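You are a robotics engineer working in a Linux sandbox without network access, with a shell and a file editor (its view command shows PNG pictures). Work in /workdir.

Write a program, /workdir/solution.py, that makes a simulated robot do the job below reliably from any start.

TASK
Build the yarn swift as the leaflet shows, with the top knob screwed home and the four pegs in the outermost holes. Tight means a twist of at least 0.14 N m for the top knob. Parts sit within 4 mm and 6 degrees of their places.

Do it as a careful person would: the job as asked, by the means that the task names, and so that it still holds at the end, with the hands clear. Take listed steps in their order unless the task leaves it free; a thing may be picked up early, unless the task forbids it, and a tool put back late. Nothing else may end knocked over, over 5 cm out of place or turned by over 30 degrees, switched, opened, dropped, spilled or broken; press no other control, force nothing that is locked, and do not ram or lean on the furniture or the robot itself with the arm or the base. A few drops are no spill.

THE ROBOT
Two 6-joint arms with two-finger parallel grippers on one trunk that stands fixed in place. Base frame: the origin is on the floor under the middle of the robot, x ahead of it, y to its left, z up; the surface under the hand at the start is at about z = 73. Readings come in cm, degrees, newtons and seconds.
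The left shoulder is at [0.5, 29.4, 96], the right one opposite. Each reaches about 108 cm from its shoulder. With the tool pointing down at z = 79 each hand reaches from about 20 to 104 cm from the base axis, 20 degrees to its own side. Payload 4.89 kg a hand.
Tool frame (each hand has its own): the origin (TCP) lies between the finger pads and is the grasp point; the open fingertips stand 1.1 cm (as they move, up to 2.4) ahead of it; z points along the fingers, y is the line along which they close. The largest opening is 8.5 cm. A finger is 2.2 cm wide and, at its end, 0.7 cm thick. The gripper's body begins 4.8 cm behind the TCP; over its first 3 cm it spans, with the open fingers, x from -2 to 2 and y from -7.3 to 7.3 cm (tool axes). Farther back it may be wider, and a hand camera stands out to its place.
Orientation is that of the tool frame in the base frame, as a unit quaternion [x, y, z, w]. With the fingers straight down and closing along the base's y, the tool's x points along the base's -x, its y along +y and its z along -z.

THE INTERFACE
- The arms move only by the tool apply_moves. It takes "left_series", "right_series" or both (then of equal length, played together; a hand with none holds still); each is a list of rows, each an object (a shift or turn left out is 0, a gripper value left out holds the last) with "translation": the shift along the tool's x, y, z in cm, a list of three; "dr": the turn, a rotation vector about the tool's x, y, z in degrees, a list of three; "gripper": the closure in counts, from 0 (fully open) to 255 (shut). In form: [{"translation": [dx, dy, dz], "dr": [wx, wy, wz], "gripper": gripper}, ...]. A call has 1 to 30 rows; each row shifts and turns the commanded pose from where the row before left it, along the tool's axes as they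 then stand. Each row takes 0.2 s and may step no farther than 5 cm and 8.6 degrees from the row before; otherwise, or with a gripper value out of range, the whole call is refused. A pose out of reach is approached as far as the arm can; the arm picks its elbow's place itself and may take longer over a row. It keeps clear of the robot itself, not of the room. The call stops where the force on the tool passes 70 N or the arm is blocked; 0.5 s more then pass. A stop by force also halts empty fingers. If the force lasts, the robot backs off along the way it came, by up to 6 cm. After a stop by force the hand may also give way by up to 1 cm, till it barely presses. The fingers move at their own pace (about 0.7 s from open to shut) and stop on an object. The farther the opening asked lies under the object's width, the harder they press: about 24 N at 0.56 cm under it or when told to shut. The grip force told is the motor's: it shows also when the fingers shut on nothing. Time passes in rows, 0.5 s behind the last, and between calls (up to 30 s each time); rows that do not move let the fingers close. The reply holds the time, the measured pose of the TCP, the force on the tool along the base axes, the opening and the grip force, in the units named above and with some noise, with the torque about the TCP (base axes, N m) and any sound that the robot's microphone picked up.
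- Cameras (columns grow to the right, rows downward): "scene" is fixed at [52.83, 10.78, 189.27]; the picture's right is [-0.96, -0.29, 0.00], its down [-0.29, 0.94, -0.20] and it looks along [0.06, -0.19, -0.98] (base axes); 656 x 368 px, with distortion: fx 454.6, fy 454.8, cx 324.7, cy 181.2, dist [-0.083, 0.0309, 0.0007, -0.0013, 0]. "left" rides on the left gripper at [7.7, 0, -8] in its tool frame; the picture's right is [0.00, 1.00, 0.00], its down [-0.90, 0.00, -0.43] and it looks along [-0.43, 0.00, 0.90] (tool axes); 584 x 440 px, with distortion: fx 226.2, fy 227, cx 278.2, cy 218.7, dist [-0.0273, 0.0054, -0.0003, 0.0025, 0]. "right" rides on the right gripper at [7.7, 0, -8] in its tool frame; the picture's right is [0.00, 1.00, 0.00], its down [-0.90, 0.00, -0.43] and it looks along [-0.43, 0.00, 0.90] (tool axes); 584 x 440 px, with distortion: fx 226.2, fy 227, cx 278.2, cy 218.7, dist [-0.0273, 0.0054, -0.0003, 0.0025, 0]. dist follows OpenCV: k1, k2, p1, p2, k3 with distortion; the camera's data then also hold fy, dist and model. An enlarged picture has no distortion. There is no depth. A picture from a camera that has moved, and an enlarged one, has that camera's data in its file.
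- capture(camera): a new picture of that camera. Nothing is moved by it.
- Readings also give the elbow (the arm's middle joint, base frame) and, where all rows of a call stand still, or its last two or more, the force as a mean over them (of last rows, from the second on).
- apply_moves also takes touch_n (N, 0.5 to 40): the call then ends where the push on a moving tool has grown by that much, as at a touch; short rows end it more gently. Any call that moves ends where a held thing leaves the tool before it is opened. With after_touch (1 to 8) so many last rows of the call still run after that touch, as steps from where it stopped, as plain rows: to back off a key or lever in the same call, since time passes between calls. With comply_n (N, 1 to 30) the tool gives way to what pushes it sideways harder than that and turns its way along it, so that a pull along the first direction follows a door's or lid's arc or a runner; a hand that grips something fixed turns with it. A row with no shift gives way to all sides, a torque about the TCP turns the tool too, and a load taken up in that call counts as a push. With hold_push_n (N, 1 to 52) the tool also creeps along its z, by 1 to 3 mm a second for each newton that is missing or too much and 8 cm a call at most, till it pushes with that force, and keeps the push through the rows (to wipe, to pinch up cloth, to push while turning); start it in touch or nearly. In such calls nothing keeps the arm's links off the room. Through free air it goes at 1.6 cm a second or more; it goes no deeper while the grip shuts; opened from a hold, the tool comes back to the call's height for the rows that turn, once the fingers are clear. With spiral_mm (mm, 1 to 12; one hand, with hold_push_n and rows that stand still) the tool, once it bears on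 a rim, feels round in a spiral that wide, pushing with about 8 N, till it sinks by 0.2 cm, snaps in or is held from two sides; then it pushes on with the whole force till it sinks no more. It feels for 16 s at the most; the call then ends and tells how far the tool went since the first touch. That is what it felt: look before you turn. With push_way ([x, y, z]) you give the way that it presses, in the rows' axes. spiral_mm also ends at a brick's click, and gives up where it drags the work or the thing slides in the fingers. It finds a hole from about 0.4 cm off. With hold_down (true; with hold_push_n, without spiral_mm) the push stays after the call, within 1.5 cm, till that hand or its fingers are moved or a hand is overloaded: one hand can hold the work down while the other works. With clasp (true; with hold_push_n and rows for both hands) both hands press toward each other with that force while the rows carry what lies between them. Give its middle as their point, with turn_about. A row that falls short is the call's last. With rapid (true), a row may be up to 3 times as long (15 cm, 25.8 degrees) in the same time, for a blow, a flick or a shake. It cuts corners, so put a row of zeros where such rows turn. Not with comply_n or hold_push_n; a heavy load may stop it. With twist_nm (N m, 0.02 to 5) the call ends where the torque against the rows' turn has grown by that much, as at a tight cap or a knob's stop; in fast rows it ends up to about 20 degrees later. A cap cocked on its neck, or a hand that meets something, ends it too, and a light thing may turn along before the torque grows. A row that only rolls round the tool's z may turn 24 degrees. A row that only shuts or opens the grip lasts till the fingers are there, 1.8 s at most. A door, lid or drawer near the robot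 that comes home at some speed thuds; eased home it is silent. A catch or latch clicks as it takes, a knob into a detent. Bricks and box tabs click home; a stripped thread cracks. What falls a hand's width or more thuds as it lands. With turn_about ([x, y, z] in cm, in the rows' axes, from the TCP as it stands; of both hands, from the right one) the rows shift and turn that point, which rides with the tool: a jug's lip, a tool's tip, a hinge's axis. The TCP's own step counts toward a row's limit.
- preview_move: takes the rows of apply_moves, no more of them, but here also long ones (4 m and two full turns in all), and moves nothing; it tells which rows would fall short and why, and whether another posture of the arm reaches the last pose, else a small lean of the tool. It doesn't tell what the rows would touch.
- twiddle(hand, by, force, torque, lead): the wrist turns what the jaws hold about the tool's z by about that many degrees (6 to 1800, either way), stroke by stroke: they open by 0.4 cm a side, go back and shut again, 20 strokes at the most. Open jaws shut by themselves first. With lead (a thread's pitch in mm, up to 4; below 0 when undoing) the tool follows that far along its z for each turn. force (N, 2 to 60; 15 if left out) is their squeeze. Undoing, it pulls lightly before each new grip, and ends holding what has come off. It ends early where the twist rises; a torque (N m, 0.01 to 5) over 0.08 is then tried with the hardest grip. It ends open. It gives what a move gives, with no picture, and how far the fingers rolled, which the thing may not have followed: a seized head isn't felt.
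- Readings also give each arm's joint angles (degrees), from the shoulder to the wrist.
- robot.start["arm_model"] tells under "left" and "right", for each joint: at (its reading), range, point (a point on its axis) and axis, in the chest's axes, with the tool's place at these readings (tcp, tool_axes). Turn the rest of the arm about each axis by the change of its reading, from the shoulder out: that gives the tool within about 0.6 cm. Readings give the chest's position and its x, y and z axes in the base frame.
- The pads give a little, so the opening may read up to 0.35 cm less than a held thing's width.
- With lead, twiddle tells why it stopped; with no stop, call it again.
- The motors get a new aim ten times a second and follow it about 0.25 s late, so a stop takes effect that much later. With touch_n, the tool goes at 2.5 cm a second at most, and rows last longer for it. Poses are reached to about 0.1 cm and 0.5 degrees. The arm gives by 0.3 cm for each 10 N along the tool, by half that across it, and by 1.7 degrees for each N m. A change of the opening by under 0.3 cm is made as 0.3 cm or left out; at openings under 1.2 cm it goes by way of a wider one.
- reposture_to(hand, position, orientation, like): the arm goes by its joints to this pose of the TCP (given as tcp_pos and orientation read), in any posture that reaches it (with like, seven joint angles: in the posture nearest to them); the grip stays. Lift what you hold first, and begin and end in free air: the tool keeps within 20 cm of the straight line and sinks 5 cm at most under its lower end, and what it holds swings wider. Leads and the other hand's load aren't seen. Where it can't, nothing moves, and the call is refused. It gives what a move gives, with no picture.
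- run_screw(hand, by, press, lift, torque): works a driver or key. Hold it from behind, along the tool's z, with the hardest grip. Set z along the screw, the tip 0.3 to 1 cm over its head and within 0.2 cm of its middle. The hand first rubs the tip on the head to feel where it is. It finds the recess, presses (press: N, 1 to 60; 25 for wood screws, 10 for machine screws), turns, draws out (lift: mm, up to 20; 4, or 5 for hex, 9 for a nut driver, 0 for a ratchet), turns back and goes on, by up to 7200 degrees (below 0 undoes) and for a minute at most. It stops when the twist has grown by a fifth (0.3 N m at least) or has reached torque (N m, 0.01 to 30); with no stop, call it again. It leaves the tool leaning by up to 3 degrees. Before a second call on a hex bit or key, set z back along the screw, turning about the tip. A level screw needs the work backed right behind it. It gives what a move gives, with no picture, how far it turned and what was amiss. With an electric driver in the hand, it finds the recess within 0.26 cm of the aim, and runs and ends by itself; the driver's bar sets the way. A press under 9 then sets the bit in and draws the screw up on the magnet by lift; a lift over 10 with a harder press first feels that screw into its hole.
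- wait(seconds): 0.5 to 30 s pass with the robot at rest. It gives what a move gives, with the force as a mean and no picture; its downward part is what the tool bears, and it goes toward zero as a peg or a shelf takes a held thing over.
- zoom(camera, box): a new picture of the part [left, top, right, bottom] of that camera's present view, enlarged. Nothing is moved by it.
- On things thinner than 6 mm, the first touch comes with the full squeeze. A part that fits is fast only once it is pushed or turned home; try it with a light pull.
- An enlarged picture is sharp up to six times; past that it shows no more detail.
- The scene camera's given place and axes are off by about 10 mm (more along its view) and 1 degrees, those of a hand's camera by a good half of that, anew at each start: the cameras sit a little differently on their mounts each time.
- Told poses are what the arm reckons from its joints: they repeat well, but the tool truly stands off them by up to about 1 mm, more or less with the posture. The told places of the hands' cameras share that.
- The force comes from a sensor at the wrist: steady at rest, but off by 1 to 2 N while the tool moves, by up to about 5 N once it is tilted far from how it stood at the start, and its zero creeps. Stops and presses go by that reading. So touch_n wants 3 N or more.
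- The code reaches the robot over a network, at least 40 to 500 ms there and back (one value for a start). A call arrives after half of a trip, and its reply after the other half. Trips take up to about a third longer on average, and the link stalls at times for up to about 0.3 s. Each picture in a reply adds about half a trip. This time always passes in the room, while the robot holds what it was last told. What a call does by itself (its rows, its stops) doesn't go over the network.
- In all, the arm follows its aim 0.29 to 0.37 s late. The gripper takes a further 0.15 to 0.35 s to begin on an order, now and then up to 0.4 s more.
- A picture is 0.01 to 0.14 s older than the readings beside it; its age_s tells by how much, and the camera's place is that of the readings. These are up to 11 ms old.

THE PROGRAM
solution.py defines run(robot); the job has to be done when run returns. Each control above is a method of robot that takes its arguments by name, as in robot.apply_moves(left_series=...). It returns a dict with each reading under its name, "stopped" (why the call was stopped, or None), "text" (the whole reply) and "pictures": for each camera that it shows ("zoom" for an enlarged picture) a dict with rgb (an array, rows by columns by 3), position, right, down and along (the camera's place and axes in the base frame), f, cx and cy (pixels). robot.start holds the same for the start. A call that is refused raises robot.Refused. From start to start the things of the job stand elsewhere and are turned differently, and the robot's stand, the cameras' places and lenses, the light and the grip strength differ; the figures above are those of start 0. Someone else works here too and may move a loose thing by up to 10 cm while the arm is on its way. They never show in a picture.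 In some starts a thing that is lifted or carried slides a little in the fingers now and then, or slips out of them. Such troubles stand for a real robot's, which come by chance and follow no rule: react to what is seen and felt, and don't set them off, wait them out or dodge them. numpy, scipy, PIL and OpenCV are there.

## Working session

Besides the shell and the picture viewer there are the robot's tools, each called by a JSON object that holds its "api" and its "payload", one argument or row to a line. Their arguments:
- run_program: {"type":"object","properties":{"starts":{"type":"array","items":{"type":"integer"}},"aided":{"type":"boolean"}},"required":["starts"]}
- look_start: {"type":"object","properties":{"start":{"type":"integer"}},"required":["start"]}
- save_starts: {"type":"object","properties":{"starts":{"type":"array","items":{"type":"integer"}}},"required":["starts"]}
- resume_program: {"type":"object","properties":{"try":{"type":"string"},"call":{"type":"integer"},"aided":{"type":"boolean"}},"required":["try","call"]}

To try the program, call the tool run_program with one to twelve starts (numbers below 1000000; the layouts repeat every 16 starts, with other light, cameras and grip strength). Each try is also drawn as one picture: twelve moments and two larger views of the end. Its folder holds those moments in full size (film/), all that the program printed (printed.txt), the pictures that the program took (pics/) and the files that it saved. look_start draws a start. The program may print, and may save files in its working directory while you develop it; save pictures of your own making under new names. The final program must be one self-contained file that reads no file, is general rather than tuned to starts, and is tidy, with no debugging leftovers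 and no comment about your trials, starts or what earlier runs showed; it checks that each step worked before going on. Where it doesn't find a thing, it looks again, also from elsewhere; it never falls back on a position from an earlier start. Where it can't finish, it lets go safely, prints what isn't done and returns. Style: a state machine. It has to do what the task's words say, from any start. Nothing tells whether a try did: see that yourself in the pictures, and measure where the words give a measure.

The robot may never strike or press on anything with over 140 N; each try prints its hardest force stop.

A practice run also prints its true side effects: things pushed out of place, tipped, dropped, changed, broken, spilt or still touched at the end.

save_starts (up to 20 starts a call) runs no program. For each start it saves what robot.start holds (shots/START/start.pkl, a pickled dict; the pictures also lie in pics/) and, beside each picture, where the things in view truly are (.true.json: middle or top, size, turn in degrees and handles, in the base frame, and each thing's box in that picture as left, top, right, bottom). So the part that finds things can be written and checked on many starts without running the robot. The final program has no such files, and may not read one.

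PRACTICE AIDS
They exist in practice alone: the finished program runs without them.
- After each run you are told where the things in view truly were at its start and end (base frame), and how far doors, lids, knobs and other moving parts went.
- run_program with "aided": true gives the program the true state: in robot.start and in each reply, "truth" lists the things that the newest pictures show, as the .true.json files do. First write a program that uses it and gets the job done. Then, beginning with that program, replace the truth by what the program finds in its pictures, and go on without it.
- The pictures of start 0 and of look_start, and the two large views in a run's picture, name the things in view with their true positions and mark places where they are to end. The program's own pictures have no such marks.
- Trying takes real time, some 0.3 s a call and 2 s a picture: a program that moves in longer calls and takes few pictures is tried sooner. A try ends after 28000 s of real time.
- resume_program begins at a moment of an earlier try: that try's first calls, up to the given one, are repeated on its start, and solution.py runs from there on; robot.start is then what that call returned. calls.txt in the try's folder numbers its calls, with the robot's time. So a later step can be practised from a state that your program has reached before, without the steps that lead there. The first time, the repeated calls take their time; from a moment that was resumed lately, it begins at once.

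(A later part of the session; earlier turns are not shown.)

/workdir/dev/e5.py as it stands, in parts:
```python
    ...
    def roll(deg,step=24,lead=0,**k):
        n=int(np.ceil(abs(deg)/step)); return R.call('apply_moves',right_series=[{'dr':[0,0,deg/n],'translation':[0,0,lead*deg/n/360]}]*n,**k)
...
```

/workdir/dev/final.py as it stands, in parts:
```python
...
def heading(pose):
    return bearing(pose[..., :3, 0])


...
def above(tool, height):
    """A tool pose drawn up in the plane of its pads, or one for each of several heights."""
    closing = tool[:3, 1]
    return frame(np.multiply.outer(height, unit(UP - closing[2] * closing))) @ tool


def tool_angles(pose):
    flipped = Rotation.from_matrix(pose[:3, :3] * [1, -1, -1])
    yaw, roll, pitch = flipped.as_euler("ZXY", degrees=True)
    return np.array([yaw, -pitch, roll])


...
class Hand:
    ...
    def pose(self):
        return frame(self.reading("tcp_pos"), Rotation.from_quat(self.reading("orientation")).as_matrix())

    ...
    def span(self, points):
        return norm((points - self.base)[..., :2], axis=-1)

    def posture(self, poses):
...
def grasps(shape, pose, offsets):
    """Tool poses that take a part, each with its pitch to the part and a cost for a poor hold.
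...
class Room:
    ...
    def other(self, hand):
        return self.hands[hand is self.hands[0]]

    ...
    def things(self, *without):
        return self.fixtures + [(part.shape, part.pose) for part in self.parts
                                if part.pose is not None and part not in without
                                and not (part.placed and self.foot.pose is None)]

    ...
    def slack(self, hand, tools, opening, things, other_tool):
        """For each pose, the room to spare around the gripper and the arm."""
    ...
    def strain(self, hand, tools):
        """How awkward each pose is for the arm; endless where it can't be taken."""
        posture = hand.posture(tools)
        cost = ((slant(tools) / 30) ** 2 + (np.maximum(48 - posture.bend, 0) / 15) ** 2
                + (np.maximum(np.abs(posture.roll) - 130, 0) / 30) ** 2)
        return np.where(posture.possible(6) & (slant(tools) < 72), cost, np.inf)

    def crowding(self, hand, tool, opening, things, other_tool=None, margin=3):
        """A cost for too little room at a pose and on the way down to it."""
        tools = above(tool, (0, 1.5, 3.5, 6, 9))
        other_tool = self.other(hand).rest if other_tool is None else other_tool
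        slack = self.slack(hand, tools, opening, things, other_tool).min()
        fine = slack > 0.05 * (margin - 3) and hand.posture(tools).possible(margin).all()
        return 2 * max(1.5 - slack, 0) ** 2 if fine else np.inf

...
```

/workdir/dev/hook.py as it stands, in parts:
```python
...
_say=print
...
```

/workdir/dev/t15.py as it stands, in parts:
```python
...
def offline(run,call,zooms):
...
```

```bash
cd /workdir && cat src/f_look.py
```

```text
# ---------------------------------------------------------------- looking and handling

SIGHT = unit(np.array([-0.3, 0.0, 0.95]))
KIN = ((FOOT, CROSS), ARMS, (SPACER, KNOB), (WASHER,), (PEG,))


def frame_size(shape):
    """The cm that a picture of a shape has to take in to each side of its middle."""
    return max(shape.radius, shape.height / 2) * 0.9 + 3


class Bench(Room):
    """Finds and measures the parts with the cameras, and takes hold of them."""

    def __init__(self, robot):
        super().__init__(robot)
        self.overview, self.searches = [], 0
        self.random = np.random.default_rng(0)

    def view(self, hand, point, half):
        picture = self.link.zoom(hand.side, hand.box_around(point, half))
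        return View(picture, hand.mount, [solid for each in self.hands for solid in each.solids()])

    def tour(self, hand, point, distance, slants):
        """Brings the camera to look at a point from each slant in turn, from different sides."""
        self.make_way(hand)
        yaws, pitches = lattice(np.arange(0, 360, 15), np.arange(-40, 61, 10)).T
        tools = tool_pose(np.zeros((len(yaws), 3)), yaws, pitches)
        rays = tools[:, :3, :3] @ SIGHT
        tools[:, :3, 3] = point - distance * rays - tools[:, :3, :3] @ CAMERA[:3, 3]
        solids = gripper(hand.opening)
        tools[:, :3, 3] -= rays * (np.maximum(AIR - np.minimum(*[lowest(solid, tools) for solid in solids]), 0)
                                   / -rays[:, 2])[:, None]
        slack = self.slack(hand, tools, hand.opening, self.things(hand.part), self.other(hand).pose)
        costs = self.strain(hand, tools) / 2 + self.random.uniform(0, 0.3, len(tools))
        costs[slack < 2] = np.inf
        sights = point - np.multiply.outer(np.arange(2, 24), rays)
        for shape, pose in self.things() + self.other(hand).solids():
            if shape.distance(apply(inv(pose), point)) > 1:
                costs += 1.5 * (shape.distance(apply(inv(pose), sights)) < 0.5).any(0)
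        rolls = hand.posture(tools).roll
        for wanted in slants:
            turning = np.abs(rolls - hand.posture(hand.pose[None]).roll) / 150
            total = costs + turning + ((np.degrees(np.arccos(-rays[:, 2])) - wanted) / 10) ** 2
            order = [index for index in np.argsort(total)[:60] if total[index] < np.inf]
            for detours, index in [*product([(0,)], order[:20]), *product([(15, 30)], order)]:
                path = self.route(hand, tools[index], detours)
                if path is not None:
                    break
            else:
                raise Setback(f"the {hand.side} camera can't get a view")
            hand.follow(path)
            apart = np.degrees(np.arccos(np.clip(rays @ rays[index], -1, 1)))
            costs += (np.maximum(36 - apart, 0) / 8) ** 2
            yield

    def look(self, hand, point, halves, distance=26, slants=(32, 32)):
        return [self.view(hand, point, half) for _ in self.tour(hand, point, distance, slants) for half in halves]

    def look_at(self, hand, shape, pose):
        half = frame_size(shape)
        return self.look(hand, apply(pose, shape.height / 2 * UP), [half], max(26, 1.4 * half))

    def take_overview(self):
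        self.overview += [View(self.link.zoom("scene"))]
        self.overview += [View(self.link.zoom(hand.side), hand.mount) for hand in self.hands]

    def map_room(self):
        """Finds the table, the leaflet on it and the wall behind it in the overview.

        table is what is surely table top; area also takes in the corners that things may hide.
        """
        green = np.any([view.has("green", CELLS) for view in self.overview], 0).astype(np.uint8)
        green = cv2.morphologyEx(green, cv2.MORPH_OPEN, np.ones((5, 5), np.uint8))
        count, labels, stats, _ = cv2.connectedComponentsWithStats(cv2.dilate(green, np.ones((15, 15), np.uint8)))
        if count < 2:
            raise Setback("the table is not to be seen")
        cells = cv2.findNonZero(green * (labels == 1 + np.argmax(stats[1:, cv2.CC_STAT_AREA])))
        self.table = cv2.fillConvexPoly(0 * green, cv2.convexHull(cells), 1) > 0
        outline = cv2.minAreaRect(cells)
        self.area = cv2.fillConvexPoly(0 * green, cv2.boxPoints(outline).astype(np.int32), 1) > 0
        leaflet = find_leaflet(self.overview, CELLS[::2, ::2][self.table[::2, ::2]])
        back = heading(leaflet) + 90
        back += wrap(-outline[2] - back, 90)
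        wall = turn("z", back) @ shift(x=apply(turn("z", -back), CELLS[self.table])[:, 0].max())
        self.fixtures = [(LEAFLET, leaflet), (WALL, wall)]

    def map_bare_table(self, hand):
        """Notes where the table is free of everything but the foot."""
        views = self.look(hand, self.foot.middle, [60], 40, (18, 18))
        covered = np.all([view.has("red", CELLS, True) | view.has("pale", CELLS, True) for view in views], 0)
        own = FOOT.distance(apply(inv(self.foot.pose), CELLS + UP)) < 1.5
        self.bare = (self.inside(self.table, CELLS) > 2) & (own | ~covered)
        self.bare &= LEAFLET.distance(apply(inv(self.fixtures[0][1]), CELLS + UP)) > 2

    def patches(self, colour):
        """The middles of patches of a colour in the overview that no known part accounts for."""
        cells = CELLS[self.area] + 1.5 * UP
        shown = [cells[view.has(colour, cells)] for view in self.overview]
        cells = np.unique(np.vstack([points[~view.hides(points, self.fixtures[:1])]
                                     for view, points in zip(self.overview, shown)]), axis=0)
        while True:
            for shape, pose in self.things():
                cells = cells[shape.distance(apply(inv(pose), cells)) > 3.5]
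            if len(cells) < 3:
                return
            groups = KDTree(cells).query_ball_point(cells, 14)
            middle = cells[max(groups, key=len)].mean(0)
            cells = cells[norm(cells - middle, axis=1) > 16]
            yield middle

    def calibrate(self, hand):
        """Learns how the hand's camera truly sits from views of one of the two feet."""
        for spot in sorted(list(self.patches("red"))[:5], key=hand.span):
            views = self.look(hand, spot, [24], 38, [18])
            spots = spots_around(spot, 16, 0.8)
            result = best_fit(home_in(shape, guess, views) for shape in (FOOT, CROSS)
                              for guess in likely_poses(shape, views, spots, 3))
            if result.likeness < 0.45:
                continue
            middle, mount = apply(result.pose, UP), hand.mount
            for _ in self.tour(hand, middle, 27, (25, 30, 30, 5, 40)):
                views.append(self.view(hand, apply(result.pose, UP), 14))
                for reach in (1.2, 0.4):
                    result = best_fit(fit(shape, result.pose, views, reach=reach, calibrate=True)
                                      for shape in (FOOT, CROSS))
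                    hand.mount = hand.mount @ result.mount
                    views = [view.remounted(result.mount) for view in views]
            if result.quality > 0.55:
                hand.calibrated = True
                return
            hand.mount = mount
        raise Setback(f"the {hand.side} camera could not be calibrated")

    def places_to_look(self):
        """Where the missing parts were last, where their colours show, and then the whole table."""
        for part in self.missing():
            if part.pose is None and part.last_pose is not None:
                yield part.last_pose[:3, 3] * [1, 1, 0] + (TABLE + 1.5) * UP
        if any(part.last_pose is not None for part in self.missing()):
            for hand in self.hands:
                self.park(hand)
            self.overview = []
            self.take_overview()
        for colour in ("brass", "red", "pale"):
            for spot in self.patches(colour):
                if not any(part.shape.colour == colour for part in self.missing()):
                    break
                yield spot
        sweep = CELLS[::28, ::28][self.area[::28, ::28]] + 1.5 * UP
        yield from (spot for spot in sweep if min(hand.span(spot) for hand in self.hands) < 100)

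    def search(self):
        """Looks for the missing parts until all are found or no place is left."""
        self.searches += 1
        if self.foot.pose is None and self.riders(self.foot):
            self.find_swift()
        for spot in self.places_to_look() if self.missing() else ():
            hand = min(self.hands, key=lambda each: each.span(spot) - 40 * bool(each.part))
            try:
                views = self.look(hand, spot, [25], 38, (20, 30, 30))
                for upset, shape in product((False, True), (FOOT, CROSS, *ARMS, WASHER, PEG, SPACER, KNOB)):
                    if self.missing(shape) and (not upset or self.may_be_upset(shape)):
                        self.find(hand, shape, spot, views, upset)
            except Setback as setback:
                print(f"While searching: {setback}.")
            if not self.missing():
                return

    def may_be_upset(self, shape):
        """Small parts may lie anyhow from the start; long ones only once they have been disturbed."""
        return shape.extent < 5 or self.searches > 1

    def plausible(self, shape, pose):
        """Whether a missing part could rest so: in a free place, on the table or on something."""
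        height = lowest(shape, pose) - TABLE
        return (self.missing(shape) and self.vacant(shape, pose) and height > -0.6
                and (height < 2.2 or separation(shape, pose[None], self.things())[0] < 0.5))

    def find(self, hand, shape, spot, views, upset):
        """Takes a close look at whatever resembles a shape in views of the table around a spot."""
        spots = spots_around(spot, 24, 1.6 * shape.blur, SURFACES + (SWIFT_TOPS if upset else []))
        spots = spots[self.inside(self.area, spots) > -4]
        spots = spots[(self.clearance(spots + max(shape.height / 2, 0.6) * UP) > 0.4)
                      & ((spots[:, 2] <= SURFACES[-1]) | (self.clearance(spots) < 0.4))]
        guesses = likely_poses(shape, views, spots, len(self.missing(shape)) + 5, upset)
        finds = [home_in(shape, guess, views, self.things()) for guess in guesses]
        for rough in sorted(finds, key=lambda each: -each.likeness):
            if rough.likeness > (0.3 if upset and shape.extent > 5 else 0.36) and self.plausible(shape, rough.pose):
                self.identify(hand, rough)

    def identify(self, hand, rough):
        """Tells from close by which part a find is, and how it lies."""
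        views, things = self.look_at(hand, rough.shape, rough.pose), self.things()
        kin = next(kin for kin in KIN if rough.shape in kin)
        fits = [home_in(shape, rough.pose, views, things) for shape in kin]
        best = best_fit(fits)
        if self.may_be_upset(rough.shape) and (best.quality < 0.68 or not self.missing(best.shape)):
            if isinstance(rough.shape, Bar):
                fits += [home_in(rough.shape, guess, views, things)
                         for guess in likely_rolls(rough.shape, best.pose, views)]
            elif rough.shape is not PEG:
                spots = spots_around(apply(rough.pose, rough.shape.height / 2 * UP), 1.6, 0.4,
                                     [*SURFACES, lowest(rough.shape, rough.pose)])
                fits += [home_in(shape, guess, views, things) for shape in kin
                         for guess in likely_poses(shape, views, spots, 6, upset=True, apart=False)]

        def merit(each):
            """Where two likenesses are much the same, a missing part wins, and one that is upright."""
            return each.likeness + 0.04 * bool(self.missing(each.shape)) - 0.02 * (lean(each.pose) > 45)

        best = max(fits, key=merit)
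        if not self.plausible(best.shape, best.pose):
            return
        part = self.missing(best.shape)[0]
        unmoved = part.last_pose is not None and gap(part.last_pose, best.pose) < 0.5
        if min(best.quality, best.likeness) > (FAIR if unmoved else GOOD):
            part.shape, pose = as_it_lies(best.shape, best.pose)
            self.put(part, pose)

    def refit(self, part, views, reach=0.5):
        """Measures a part again near where it was; it is lost if the last view doesn't bear that out."""
        shape, things = part.shape, self.things(part)
        guesses, spread = [part.pose], FREE
        if part is self.foot:
            guesses, spread = [levelled(part.pose)], FLAT
        elif part.placed and shape in ARMS:
            seated = frame((*part.pose[:2, 3], part.level_goal()[2, 3]), part.pose[:3, :3])
            guesses, spread = [seated, levelled(seated)], ROCKING
        result = best_fit(fit(shape, guess, views, things, spread, reach) for guess in guesses)
        if result.likeness < 0.6:
            guesses = [fit(shape, guesses[-1], views, things, spread, 1.5).pose]
            if not part.placed:
                guesses.append(home_in(shape, result.pose, views, things).pose)
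            result = best_fit([result, *(fit(shape, guess, views, things, spread) for guess in guesses)])
        latest = fit(shape, result.pose, views[-1:], things, SNUG, 0.15)
        if min(result.quality, latest.quality) < FAIR:
            (self.foot if part.placed and shape is not PEG else part).lose()
            raise Setback(f"the {part.name} is not where it was")
        self.put(part, result.pose)
        return result

    def inspect(self, hand, part):
        """Measures a part that should be on the swift, in or above its seat."""
        shape = part.shape
        views = self.look(hand, part.goal()[:3, 3] + shape.height / 2 * UP, (20, 7.5), 27, (40, 40))
        self.refit(part.base, views)
        last = part.last_pose if part.pose is None else part.pose
        things, seat = self.things(part), spun_like(shape, part.goal(), last)
        result = best_fit(fit(shape, shift(z=height) @ guess, views, things, reach=0.5)
                          for guess in (last, seat) for height in ((0, 0.5, 1.0) if shape is PEG else (0,)))
        if result.quality < 0.6:
            heights, yaws = lattice(np.arange(0, part.entry, 0.25),
                                    np.arange(-90, 90) if isinstance(shape, Bar) else [0]).T
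            poses = seat @ level(np.outer(heights, UP), yaws)
            guess = likeliest(shape, np.array([seat, *poses[self.vacant(shape, poses, part)]]), views, 0.15)
            result = best_fit([result, fit(shape, guess, views, things)])
        colour = max(view.has(shape.colour, apply(result.pose, shape.probes)).mean() for view in views)
        if result.quality < GOOD or colour < 0.5 or not self.vacant(shape, result.pose, part):
            part.lose()
            raise Setback(f"the {part.name} is not on the swift")
        part.pose = result.pose

    def find_move(self, bars, views, reach):
        """The shift and turn that bring a pair of crossed bars to where the views show them."""
        centre = frame(bars[0].pose[:3, 3])
        shifts = frame(spots_around((0, 0), reach, 0.6, [0]))
        moves = np.vstack([shifts @ centre @ spin @ inv(centre) for spin in turn("z", np.arange(-46, 47, 2))])
        for bar in bars:
            probes = apply(moves, apply(bar.pose, bar.shape.probes))
            moves = moves[np.mean([view.has("red", probes).mean(1) for view in views], 0) > 0.4]
        if len(moves) == 0:
            self.foot.lose()
            raise Setback("the swift is not to be seen")
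        scores = sum(edge_scores(bar.shape, moves @ bar.pose, view, 0.4) for bar in bars for view in views)
        return moves[np.argmax(scores)]

    def find_swift(self):
        """Finds the begun swift again after it has been shifted or its arms have turned."""
        foot, last = self.foot, self.foot.last_pose
        hand = min(self.hands, key=lambda each: each.span(last[:3, 3]) + 30 * bool(each.part))
        self.put(foot, grounded(last))
        views = self.look(hand, last[:3, 3] + 4 * UP, [24], 40, (20, 20))
        feet = [foot] + [part for part in self.parts if part.placed and part.shape is CROSS]
        arms = [part for part in self.parts if part.placed and part.shape in ARMS]
        if arms:
            self.put(foot, self.find_move(arms, views, 15) @ foot.pose)
            self.refit(arms[0], views)
            found = arms[0].pose
            self.put(foot, self.find_move(feet, views, 0.6) @ foot.pose)
            self.put(arms[0], found)
        else:
            self.put(foot, self.find_move(feet, views, 15) @ foot.pose)
        self.put(foot, grounded(self.refit(foot, views).pose))

    def refit_hold(self, hand, views):
        """Measures how the held part sits in the fingers, where it may have slid or swung."""
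        part, tool = hand.part, hand.pose
        shape, things = part.shape, self.things(part)
        guess = tool @ squared(shape, hand.hold)
        result = fit(shape, guess, views, things, PINCHED, 0.5)
        if result.quality < 0.6:
            x, z, swing = lattice(*[np.arange(-2, 2.1, 0.2)] * 2, np.arange(-30, 31, 2)).T
            pivot = shift(z=fingertip(shape.width) - shape.depth)
            poses = tool @ frame(np.column_stack([x, 0 * x, z])) @ pivot @ turn("y", swing) @ inv(tool @ pivot) @ guess
            scores = sum(edge_scores(shape, poses, view, 0.15) for view in views)
            result = best_fit([result] + [fit(shape, poses[index], views, things, PINCHED, 0.4)
                                          for index in np.argsort(-scores)[:40:8]])
        if result.quality < FAIR:
            raise Setback(f"the {part.name} can't be made out in the fingers")
        hand.hold, part.pose = inv(tool) @ result.pose, result.pose
        return result

    def views_of_work(self, hand):
        """Pictures of the held part where it will meet its base, by the other hand too if it is there."""
        part, other = hand.part, self.other(hand)
        point = part.pose[:3, 3] - 0.8 * UP
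        views = [] if other.parked else [self.view(other, point, 8)]
        return views + [self.view(hand, point, half)
                        for half in (17, 6 if isinstance(part.shape, Bar) else 4.5)]

    def take(self, grasp, views):
        """Closes the hand on a part, with a last look just before; the views show where it lay."""
        hand, part, shape = grasp.hand, grasp.part, grasp.part.shape
        self.make_way(hand)
        hand.grip(grasp.opening)
        hover = above(grasp.aim(), 3.5)
        low = min(lowest(solid, hover) for solid in gripper(grasp.opening))
        self.go(hand, shift(z=max(AIR - low, 0)) @ hover)
        if low < AIR and hand.feel(hover, 0.8):
            part.lose()
            raise Setback(f"something is in the way above the {part.name}")
        hand.settle(hover)
        self.refit(part, [*views, self.view(hand, part.middle, frame_size(shape))])
        tool = grasp.aim()
        hand.settle(above(tool, 3.5))
        touched = hand.feel(tool)
        if touched and gap(hand.pose, tool) > 0.7:
            hand.move(above(tool, 3.5))
            raise Setback(f"the fingers met something at the {part.name}")
        if touched:
            hand.rise(0.2)
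        else:
            hand.settle(tool)
        if not hand.close_on(shape):
            raise Setback(f"the fingers missed the {part.name}")
        hand.part, hand.hold = part, squared(shape, inv(hand.pose) @ part.pose)
        hand.track_part()
```

```bash
cd /workdir && cat src/d_hand.py; cat dev/t24.py; cat dev/stress.py; cat dev/tr.sh
```

```text
# ---------------------------------------------------------------- the robot

CAMERA = frame((7.7, 0, -8), np.array([[0, 1, 0], [-0.9022, 0, -0.4313], [-0.4313, 0, 0.9022]]).T)
UPPER_LINK, FORE_LINK, WRIST_OFFSET, WRIST_LINK, TOOL_LINK = 42.5, 39.2, 13.39, 10.0, 24.2
TOOL_BALLS = np.array([(0, 0, -1), (0, 0, -7), (0, 0, -15), (8, 0, -10)], float)
BALL_RADII = np.array([4.0, 7.0, 5.0, 3.0] + [6.0] * 14)
FINGER_PLAY = 1.4


class Link:
    """The robot and its latest readings."""

    def __init__(self, robot):
        self.robot, self.readings = robot, robot.start

    def call(self, control, **arguments):
        try:
            reply = getattr(self.robot, control)(**arguments)
        except self.robot.Refused as refusal:
            raise Setback(f"{control} was refused: {refusal}") from refusal
        if "left_tcp_pos" in reply:
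            self.readings = reply
        return reply

    def zoom(self, camera, box=None):
        height, width = self.robot.start["pictures"][camera]["rgb"].shape[:2]
        return self.call("zoom", camera=camera, box=box or [0, 0, width, height])["pictures"]["zoom"]


@dataclass
class Posture:
    """An arm's swing about its base, elbow bend and tool roll, and the balls that cover it.

    reach is the distance of its wrist from the axis of its base.
    """
    swing: np.ndarray
    bend: np.ndarray
    roll: np.ndarray
    reach: np.ndarray
    balls: np.ndarray

    def possible(self, margin):
        return ((self.bend > 10 + 2 * margin) & (self.bend < 160 - margin)
                & (np.abs(self.roll) < 175 - margin) & (self.reach > 15.5 + margin / 4))


class Hand:
    """One arm with its gripper and camera; hold is the pose of its part in the tool's frame."""

    def __init__(self, link, side):
        self.link, self.side = link, side
        self.inward = 1 if side == "right" else -1
        self.base = np.array(link.readings["chest position"]) + (6, -42 * self.inward, 0)
        self.rest = tool_pose(self.base + (28, -16 * self.inward, 12), 180)
        self.mount, self.calibrated = frame(), False
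        self.part = self.hold = None

    def reading(self, name):
        return np.array(self.link.readings[f"{self.side}_{name}"])

    @property
    def pose(self):
        return frame(self.reading("tcp_pos"), Rotation.from_quat(self.reading("orientation")).as_matrix())

    @property
    def opening(self):
        return round(float(self.reading("grip_width")), 1)

    @property
    def parked(self):
        return gap(self.pose, self.rest) < 3

    def span(self, points):
        return norm((points - self.base)[..., :2], axis=-1)

    def posture(self, poses):
        along, across = poses[:, :3, 2], poses[:, :3, 0]
        wrist = poses[:, :3, 3] - TOOL_LINK * along
        aside = np.arcsin(np.minimum(WRIST_OFFSET / self.span(wrist), 1))
        swing = np.radians(bearing(wrist - self.base)) - self.inward * aside
        out = np.column_stack([np.cos(swing), np.sin(swing), 0 * swing])
        offset = self.inward * WRIST_OFFSET * np.cross(UP, out)
        back = unit(np.cross(np.cross(UP, out), along))
        joint = wrist + WRIST_LINK * back
        reach = joint - offset - self.base
        cosine = ((reach ** 2).sum(1) - UPPER_LINK ** 2 - FORE_LINK ** 2) / (2 * UPPER_LINK * FORE_LINK)
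        bend = np.arccos(np.clip(cosine, -1, 1))
        lift = (np.arctan2((reach * out).sum(1), reach[:, 2])
                - np.arctan2(FORE_LINK * np.sin(bend), UPPER_LINK + FORE_LINK * np.cos(bend)))
        elbow = self.base + UPPER_LINK * (np.sin(lift)[:, None] * out + np.cos(lift)[:, None] * UP)
        roll = np.arctan2((np.cross(back, across) * along).sum(1), (back * across).sum(1))
        balls = [apply(poses, TOOL_BALLS), np.stack([wrist, joint, joint - offset / 2], 1),
                 np.linspace(joint - offset, elbow, 6, axis=1),
                 np.linspace(elbow + offset, self.base + offset, 5, axis=1)]
        return Posture(*np.degrees([swing, bend, roll]), self.span(joint), np.concatenate(balls, 1))

    def path(self, start, end, step=4.0, detour=0.0):
        """Poses along a line, turning the way round that the last joint allows."""
        ends = self.posture(np.array([start, end]))
        angles = tool_angles(start)
        change = tool_angles(end) - angles
        allowed = np.diff(ends.swing - ends.roll)[0]
        change[0] = allowed + wrap(change[0] - allowed)
        length = gap(start, end) + np.pi * detour
        count = int(np.ceil(max(1, length / step, np.abs(change).sum() / 8)))
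        share = np.arange(1, count + 1)[:, None] / count
        points = start[:3, 3] + share * (end - start)[:3, 3]
        points += detour * np.sin(np.pi * share) * unit(self.rest[:3, 3] - points) * [1, 1, 0]
        return tool_pose(points, *(angles + share * change).T)

    def rows(self, path):
        steps = inv(np.array([self.pose, *path[:-1]])) @ path
        return [{"translation": step[:3, 3].tolist(),
                 "dr": Rotation.from_matrix(step[:3, :3]).as_rotvec(degrees=True).tolist()}
                for step in steps]

    def play(self, rows, **options):
        """Runs rows and tells whether a touch ended them; any other stop is a setback."""
        for first in range(0, len(rows), 30):
            series = {f"{self.side}_series": rows[first:first + 30]}
            stopped = self.link.call("apply_moves", **series, **options)["stopped"]
            self.track_part()
            if stopped and not options:
                raise Setback(f"the {self.side} hand was {stopped}")
            if stopped:
                return True
        return False

    def track_part(self):
        """Keeps the held part's pose up to date and notices when it has left the fingers."""
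        part = self.part
        if part is None:
            return
        part.pose = self.pose @ self.hold
        if self.opening < part.shape.slim - 0.6:
            self.release()
            part.lose()
            raise Slip(f"the {part.name} slipped out of the fingers")

    def follow(self, path):
        self.play(self.rows(path) + [{}] * 2)

    def move(self, target, step=2.0):
        self.follow(self.path(self.pose, target, step))

    def settle(self, target):
        """Goes to a pose close by and takes up what is left of the error."""
        self.move(target, 1.0)
        for _ in range(3):
            if gap(self.pose, target) > 0.035:
                self.move(target)

    def feel(self, target, step=0.5, force=5.0):
        """Goes slowly toward a pose and tells whether a touch came first."""
        return self.play(self.rows(self.path(self.pose, target, step)), touch_n=force)

    def rise(self, height, step=2.0):
        self.move(shift(z=height) @ self.pose, step)

    def grip(self, opening):
        self.play([{"gripper": int(np.clip((8.53 - opening) / 0.0335, 0, 255))}, {}, {}])

    def release(self):
        part, self.part = self.part, None
        self.grip(part.shape.width + FINGER_PLAY)

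    def let_go(self):
        self.release()
        self.move(above(self.pose, 4.0), 1.0)

    def close_on(self, shape):
        """Shuts the fingers and tells whether they hold the shape; if not, they open again."""
        opening = self.opening
        self.grip(0)
        if shape.slim - 0.5 < self.opening < shape.width + 0.3:
            return True
        self.grip(opening)
        return False

    def solids(self):
        return [(shape, self.pose) for shape in gripper(self.opening)]

    def box_around(self, point, half):
        """The part of the camera's picture that reaches half cm above and below a point."""
        lens = self.link.robot.start["pictures"][self.side]
        size = np.array(lens["rgb"].shape[1::-1])
        local = apply(inv(self.pose @ CAMERA @ self.mount), point)
        scale = lens["f"] / max(local[2], 1.0)
        extent = size * np.clip(2 * half * scale / size[1], 1 / 6, 1)
        corner = np.clip((lens["cx"], lens["cy"]) + scale * local[:2] - extent / 2, 0, size - extent)
        return [int(value) for value in (*corner, *(corner + extent))]


exec(open('/workdir/dev/t15.py').read().split("if __name__")[0])
B,b,vs,log=offline('018_start120',467,[])
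k=b.parts[6]; print(k.pose.round(2), lean(k.pose)); 
j=max(i for i in range(len(log)) if 'left_tcp_pos' in log[i][2]); b.link.readings=log[j][2]
g=b.grasp(k); print('plain',g.cost, g.hand and (g.hand.side,tool_angles(g.tool)))
P=b.resting_places(k); print(len(P), np.unique(P[:,:3,3].round(),axis=0), lean(P[:3]))
tools,pitches,costs=grasps(k.shape,k.pose,(4.4,))
print(len(tools), np.unique(pitches))
for h in b.hands:
    ok=[i for i in range(len(tools)) if b.strain(h,tools[i:i+1])[0]<np.inf and b.crowding(h,tools[i],4.5,b.things(k))<np.inf]
    print(h.side,len(ok),np.unique(pitches[ok]), np.unique(slant(tools[ok]).round()))
h=b.hands[1]
for i in ok:
    if abs(pitches[i])>62: continue
    hold=squared(KNOB,inv(tools[i])@k.pose); T_=P@inv(hold); st=b.strain(h,T_)
    print(pitches[i],slant(T_[0]).round(1),np.isfinite(st).sum())
    for j in np.argsort(st)[:4]:
        t=shift(z=.7)@T_[j]; ts=frame(np.outer((0,1.5,3.5,6,9),UP))@t; f,body=gripper(5.0); Ps=h.posture(ts)
        print('  st %.1f body-table %.2f link-table %.1f slack %.2f poss %s'%(st[j],(lowest(body,ts)-TABLE-1.7).min(),Ps.balls[:,4:,2].min()-TABLE-10,b.slack(h,ts,5.0,b.things(k),b.hands[0].rest).min(),Ps.possible(9).all()))

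# ---- DEV: practise recovery by letting go of some parts on the way
PLAN={}; SEEN=set(); RNG=[]
_play=Hand.play
def _dropping(s,rows,**o):
    p=s.part
    if not RNG: RNG.append(np.random.default_rng(int(1e4*abs(s.link.robot.start['pictures']['scene']['position'][0]))))
    if p is not None and p.base is not None and not p.placed and 'gripper' not in rows[0]:
        if p not in SEEN:
            SEEN.add(p); g=RNG[0]
            if g.random()<(PEGDROP if p.shape is PEG else DROP): PLAN[p]=int(g.integers(5,25) if g.random()<.65 else g.integers(25,70))
        if p in PLAN and PLAN[p]<len(rows):
            k=PLAN.pop(p); first=[dict(r) for r in rows[:k+3]]; first[k]['gripper']=int((8.53-s.opening-1.0)/.0335)
            T('  DROP %s at %s'%(p.name,_v(p.pose[:3,3])))
            return _play(s,first+[{},{'gripper':255},{},{}],**o) or (len(rows)>k+3 and _play(s,rows[k+3:],**o))
        if p in PLAN: PLAN[p]-=len(rows)
    return _play(s,rows,**o)
Hand.play=_dropping
_print2=print
def print(*a):
    if 'slipped out' in str(a[0]): T('> '+str(a[0]))
    else: _print2(*a)
#!/bin/bash
# tr.sh run from to [grep]
awk -v a=$2 -v b=$3 '$1>=a && $1<=b' /workdir/runs/$1/trace.txt | grep -E "${4:-.}" | sed -E 's/  */ /g; s/-?0\.00/0/g; s/ at \[[^]]*\]//; s/stopped in row ([0-9]+).*/STOP\1/; s/^ ?([0-9]+) [0-9]+ /\1 /; s/([ [-])0\./\1./g' | cut -c1-130
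```

```bash
cd /workdir && ls runs/033_start159 | head; dev/tr.sh 033_start159 0 99999 "DROP|[0-9] > " | head -60; echo; dev/tr.sh 033_start151 0 99999 "DROP|[0-9] > " | head -40; echo; dev/tr.sh 033_start157 0 99999 "DROP|[0-9] > " | head -50; cat dev/t15.py
```

```text
calls.txt
film
film.png
log00.pkl
log01.pkl
log02.pkl
log03.pkl
log04.pkl
log05.pkl
pics
103 > The foot stands ready.
145 > The cross foot is on.
186 > The spacer is on.
227 > The washer is on.
271 > The lower arm is on.
292 DROP upper arm
294 > Setback in place: the upper arm slipped out of the fingers.
382 > The upper arm is on.
421 > The knob is on.
471 > The knob is tight.
515 > The peg in the lower arm is on.
535 DROP peg in the lower arm
537 > Setback in place: the peg in the lower arm slipped out of the fingers.
595 > Setback in pick: no hand can take the peg in the lower arm.
599 > Setback in pick: no hand can take the peg in the lower arm.
603 > Setback in pick: no hand can take the peg in the lower arm.
607 > Setback in pick: no hand can take the peg in the lower arm.
611 > Setback in pick: no hand can take the peg in the lower arm.
615 > Setback in pick: no hand can take the peg in the lower arm.
619 > Setback in pick: no hand can take the peg in the lower arm.
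623 > Setback in pick: no hand can take the peg in the lower arm.
627 > Setback in pick: no hand can take the peg in the lower arm.
628 > Not done: peg in the lower arm, peg in the lower arm, peg in the upper arm, peg in the upper arm.
628 > t 1831 calls 629 cpu 357

130 > The foot stands ready.
168 > The cross foot is on.
207 > The spacer is on.
243 > The washer is on.
284 > The lower arm is on.
308 > Setback in pick: the upper arm slipped out of the fingers.
339 DROP upper arm
341 > Setback in pick: the upper arm slipped out of the fingers.
375 > Setback in pick: the upper arm slipped out of the fingers.
424 > The upper arm is on.
465 > The knob is on.
521 > The knob is tight.
569 > The peg in the lower arm is on.
618 > The peg in the lower arm is on.
696 > Both pegs of the lower arm are home.
719 DROP peg in the upper arm
722 > Setback in place: the peg in the upper arm slipped out of the fingers.
806 > While searching: the right hand has no clear way.
1041 > Setback in search: the peg in the upper arm was not found.
1402 > Setback in search: the peg in the upper arm was not found.
1737 > Setback in search: the peg in the upper arm was not found.
2098 > Setback in search: the peg in the upper arm was not found.
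2450 > Setback in search: the peg in the upper arm was not found.
2862 > Setback in search: the peg in the upper arm was not found.
3242 > Setback in search: the peg in the upper arm was not found.
3604 > Setback in search: the peg in the upper arm was not found.
3952 > Setback in search: the peg in the upper arm was not found.
3953 > Not done: peg in the upper arm, peg in the upper arm.
3953 > t 12016 calls 3954 cpu 6800

178 > The foot stands ready.
220 > The cross foot is on.
261 > The spacer is on.
281 DROP washer
283 > Setback in place: the washer slipped out of the fingers.
314 > Setback in pick: the left hand was STOP2
334 > Setback in pick: the fingers missed the washer.
338 > Setback in pick: the washer is not where it was.
393 > The washer is on.
434 > The lower arm is on.
474 > The upper arm is on.
513 > The knob is on.
545 > The knob is tight.
594 > The peg in the lower arm is on.
644 > The peg in the lower arm is on.
730 > Both pegs of the lower arm are home.
777 > The peg in the upper arm is on.
810 DROP peg in the upper arm
812 > Setback in place: the peg in the upper arm slipped out of the fingers.
904 > Setback in place: the peg in the upper arm did not go home.
923 > Setback in place: the peg in the upper arm did not go home.
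950 > The peg in the upper arm is on.
1030 > Both pegs of the upper arm are home.
1031 > The yarn swift is built.
1031 > t 2037 calls 1032 cpu 220
exec(open('/workdir/dev/replay.py').read())
def offline(run,call,zooms):
    log=loadlog(run); S=pickle.load(open(f'/workdir/runs/{run}/snaps.pkl','rb')); S=pickle.loads(S[max(k for k in S if k<=call)])
    r=Replay(run); tap=TAP[0]=Tap(r); B=Builder(tap); restore(B,S); b=B.bench; vs=[]
    for i in zooms:
        j=i
        while 'left_tcp_pos' not in log[j][2]: j-=1
        b.link.readings=log[j][2]; h=b.hands[log[i][1]['camera']=='right']; tap.truth=log[i][2].get('truth')
        vs.append(pview(picture(log,i),h.mount,[s for e in b.hands for s in e.solids()]))
    return B,b,vs,log
if __name__=='__main__':
    log=loadlog('015_start13'); z=[i for i in range(456,463) if log[i][0]=='zoom']; print(z)
    for d in (np.eye(4),level((6,-4,0),0)):
        B,b,vs,log=offline('015_start13',440,z[::2]); b.put(b.foot,d@b.foot.pose@turn('z',-20*(d[0,3]>0))); b.foot.lose(); b.look=lambda *a:vs; t=time.time(); b.find_swift(); _say(time.time()-t,TRACE[-2:])
```

```bash
cd /workdir && cat src/a_head.py | sed -n 1,60p; ls runs/033_start159/film runs/033_start151/film | head -40
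```

```text
"""Builds a yarn swift from its parts, in the order of its leaflet.

Every part is found by fitting the edges of its shape to enlarged pictures, is
measured again in the fingers, and is checked in its place before the next one.
Lengths are in cm, angles in degrees, and poses are 4 x 4 matrices.
"""
from collections import Counter
from contextlib import contextmanager, suppress
from copy import copy
from dataclasses import dataclass, field
from enum import Enum
from functools import cached_property, lru_cache
from itertools import islice, permutations, product

import cv2
import numpy as np
from scipy.spatial import KDTree
from scipy.spatial.transform import Rotation

TABLE = 73.0
UP = np.array([0.0, 0.0, 1.0])


class Setback(Exception):
    """A step went wrong in a way that a new attempt may put right."""


class Slip(Setback):
    """A held part has left the fingers."""


# ---------------------------------------------------------------- geometry

inv = np.linalg.inv
norm = np.linalg.norm


def unit(v):
    return v / np.maximum(norm(v, axis=-1, keepdims=True), 1e-9)


def wrap(angle, period=360.0):
    return (angle + period / 2) % period - period / 2


def lattice(*axes):
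    return np.stack(np.meshgrid(*axes, indexing="ij"), -1).reshape(-1, len(axes)).astype(float)


def frame(position=(0, 0, 0), axes=np.eye(3)):
    """A pose, or a stack of poses from a stack of positions or of axes."""
    stack = np.broadcast_shapes(np.shape(position)[:-1], np.shape(axes)[:-2])
    pose = np.tile(np.eye(4), (*stack, 1, 1))
    pose[..., :3, :3], pose[..., :3, 3] = axes, position
    return pose


def shift(x=0.0, y=0.0, z=0.0):
    return frame((x, y, z))

runs/033_start151/film:
00_0s.png
01_139s.png
02_360s.png
03_1165s.png
04_1828s.png
05_2830s.png
06_3892s.png
07_4815s.png
08_5938s.png
09_8147s.png
10_10031s.png
11_12017s.png

runs/033_start159/film:
00_0s.png
01_41s.png
02_105s.png
03_177s.png
04_269s.png
05_420s.png
06_588s.png
07_911s.png
08_1067s.png
09_1296s.png
10_1603s.png
11_1831s.png
```

View /workdir/runs/033_start159/film/11_1831s.png

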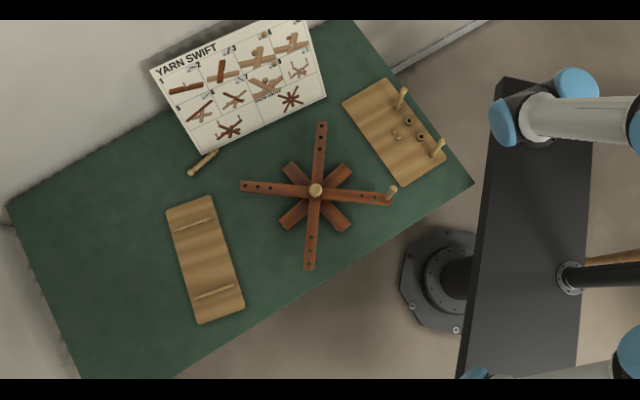

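```bash
cd /workdir && cat > dev/t30.py <<'EOF'
exec(open('/workdir/dev/t15.py').read().split("if __name__")[0])
B,b,vs,log=offline('033_start159',596,[])
for p in b.parts: _say(p.name,p.placed,None if p.pose is None else (p.pose[:3,3].round(1),p.pose[:3,2].round(2),round(float(heading(p.pose)))))
for s,p in b.fixtures: _say(p[:3,3].round(1),heading(p))
j=max(i for i in range(597) if 'left_tcp_pos' in log[i][2]); b.link.readings=log[j][2]
k=B.part
_say(k.pose.round(2))
tools,pitches,costs=grasps(k.shape,k.pose,(4.4,))
_say(len(tools), np.unique(pitches))
for h in b.hands:
    _say(h.side,h.span(k.middle))
    st=b.strain(h,tools); P=h.posture(tools)
    _say(np.isfinite(st).sum(), P.bend.max())
    for i in np.argsort(-P.bend)[:8]:
        _say(pitches[i],tool_angles(tools[i]).round(),P.bend[i].round(),P.roll[i].round(),st[i],b.crowding(h,tools[i],2.5,b.things(k)), b.slack(h,above(tools[i],(0,1.5,3.5,6,9)),2.5,b.things(k),b.other(h).rest).round(2))
EOF
python dev/t30.py
```

```text
foot True (array([63.4, -8. , 73.3]), array([ 0., -0.,  1.]), 145)
cross foot True (array([63.4, -7.9, 73.2]), array([-0.01,  0.  ,  1.  ]), -124)
spacer True (array([63.5, -7.9, 75.2]), array([-0.01, -0.02,  1.  ]), -137)
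washer True (array([63.4, -8. , 77.3]), array([-0.05,  0.01,  1.  ]), -168)
lower arm True (array([63.3, -7.9, 77.8]), array([-0.01, -0.  ,  1.  ]), -172)
upper arm True (array([63.3, -7.8, 77.8]), array([-0.01,  0.  ,  1.  ]), -82)
knob True (array([63.4, -7.9, 79.7]), array([-0., -0.,  1.]), -159)
peg in the lower arm True (array([ 44. , -10.4,  79.1]), array([-0., -0.,  1.]), 138)
peg in the lower arm False (array([ 95.1, -15.9,  73.8]), array([0.54, 0.84, 0.03]), -36)
peg in the upper arm False (array([ 45.5, -40.6,  74.1]), array([-0., -0.,  1.]), -26)
peg in the upper arm False (array([ 32.7, -28. ,  74.1]), array([-0., -0.,  1.]), -12)
[ 82.9 -26.1  73.1] -139.59096101179836
[ 70.5 -70.5   0. ] -45.00000000000001
[ 37.  -32.2  74. ] 119.74272823092744
[ 41.2 -36.5  74.1] 165.0672150892675
[[-0.82 -0.57  0.   63.38]
 [ 0.57 -0.82 -0.   -7.96]
 [ 0.   -0.    1.   73.26]
 [ 0.    0.    0.    1.  ]]
36 [-40. -30. -20. -10.   0.  10.  20.  30.  40.]
left 76.07209511806543
16 109.97680981019482
40.0 [-35.  40.   0.] 110.0 -176.0 inf inf [-1.3  -0.98 -0.83 -0.16  1.6 ]
-40.0 [145. -40.  -0.] 110.0 4.0 1.7752543011228732 inf [-1.3  -0.98 -0.83 -0.16  1.6 ]
-30.0 [145. -30.  -0.] 106.0 4.0 0.998107699576254 inf [-1.36 -1.05 -0.94  0.03  1.66]
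30.0 [-35.  30.   0.] 106.0 -176.0 inf inf [-1.36 -1.05 -0.94  0.03  1.66]
-20.0 [145. -20.  -0.] 101.0 4.0 0.4431833135797487 inf [-1.14 -1.06 -0.76 -0.01  1.61]
20.0 [-35.  20.   0.] 101.0 -176.0 inf inf [-1.14 -1.06 -0.76 -0.01  1.61]
40.0 [-35.  40.   0.] 94.0 -177.0 inf inf [-1.81 -1.65 -1.01 -0.02  1.75]
-40.0 [145. -40.  -0.] 94.0 3.0 1.7752543011228732 inf [-1.81 -1.65 -1.01 -0.02  1.75]
right 66.72151531739637
36 104.47894530699821
-40.0 [145. -40.  -0.] 104.0 65.0 1.7752543011228732 inf [-4.27 -4.27 -2.39 -0.16  1.6 ]
40.0 [-35.  40.   0.] 104.0 -115.0 1.7752543011228732 inf [-4.27 -4.27 -2.39 -0.16  1.6 ]
30.0 [-35.  30.   0.] 104.0 -116.0 0.998107699576254 inf [-2.89 -1.39 -0.94  0.03  1.66]
-30.0 [145. -30.  -0.] 104.0 64.0 0.998107699576254 inf [-2.89 -1.39 -0.94  0.03  1.66]
-20.0 [145. -20.  -0.] 103.0 62.0 0.4431833135797487 inf [-1.14 -1.06 -0.76 -0.01  1.61]
20.0 [-35.  20.   0.] 103.0 -118.0 0.4431833135797487 inf [-1.14 -1.06 -0.76 -0.01  1.61]
-40.0 [145. -40.  -0.] 101.0 56.0 1.7752543011228732 inf [-2.89 -2.89 -2.88 -0.78  1.75]
40.0 [-35.  40.   0.] 101.0 -124.0 1.7752543011228732 inf [-2.89 -2.89 -2.88 -0.78  1.75]
```

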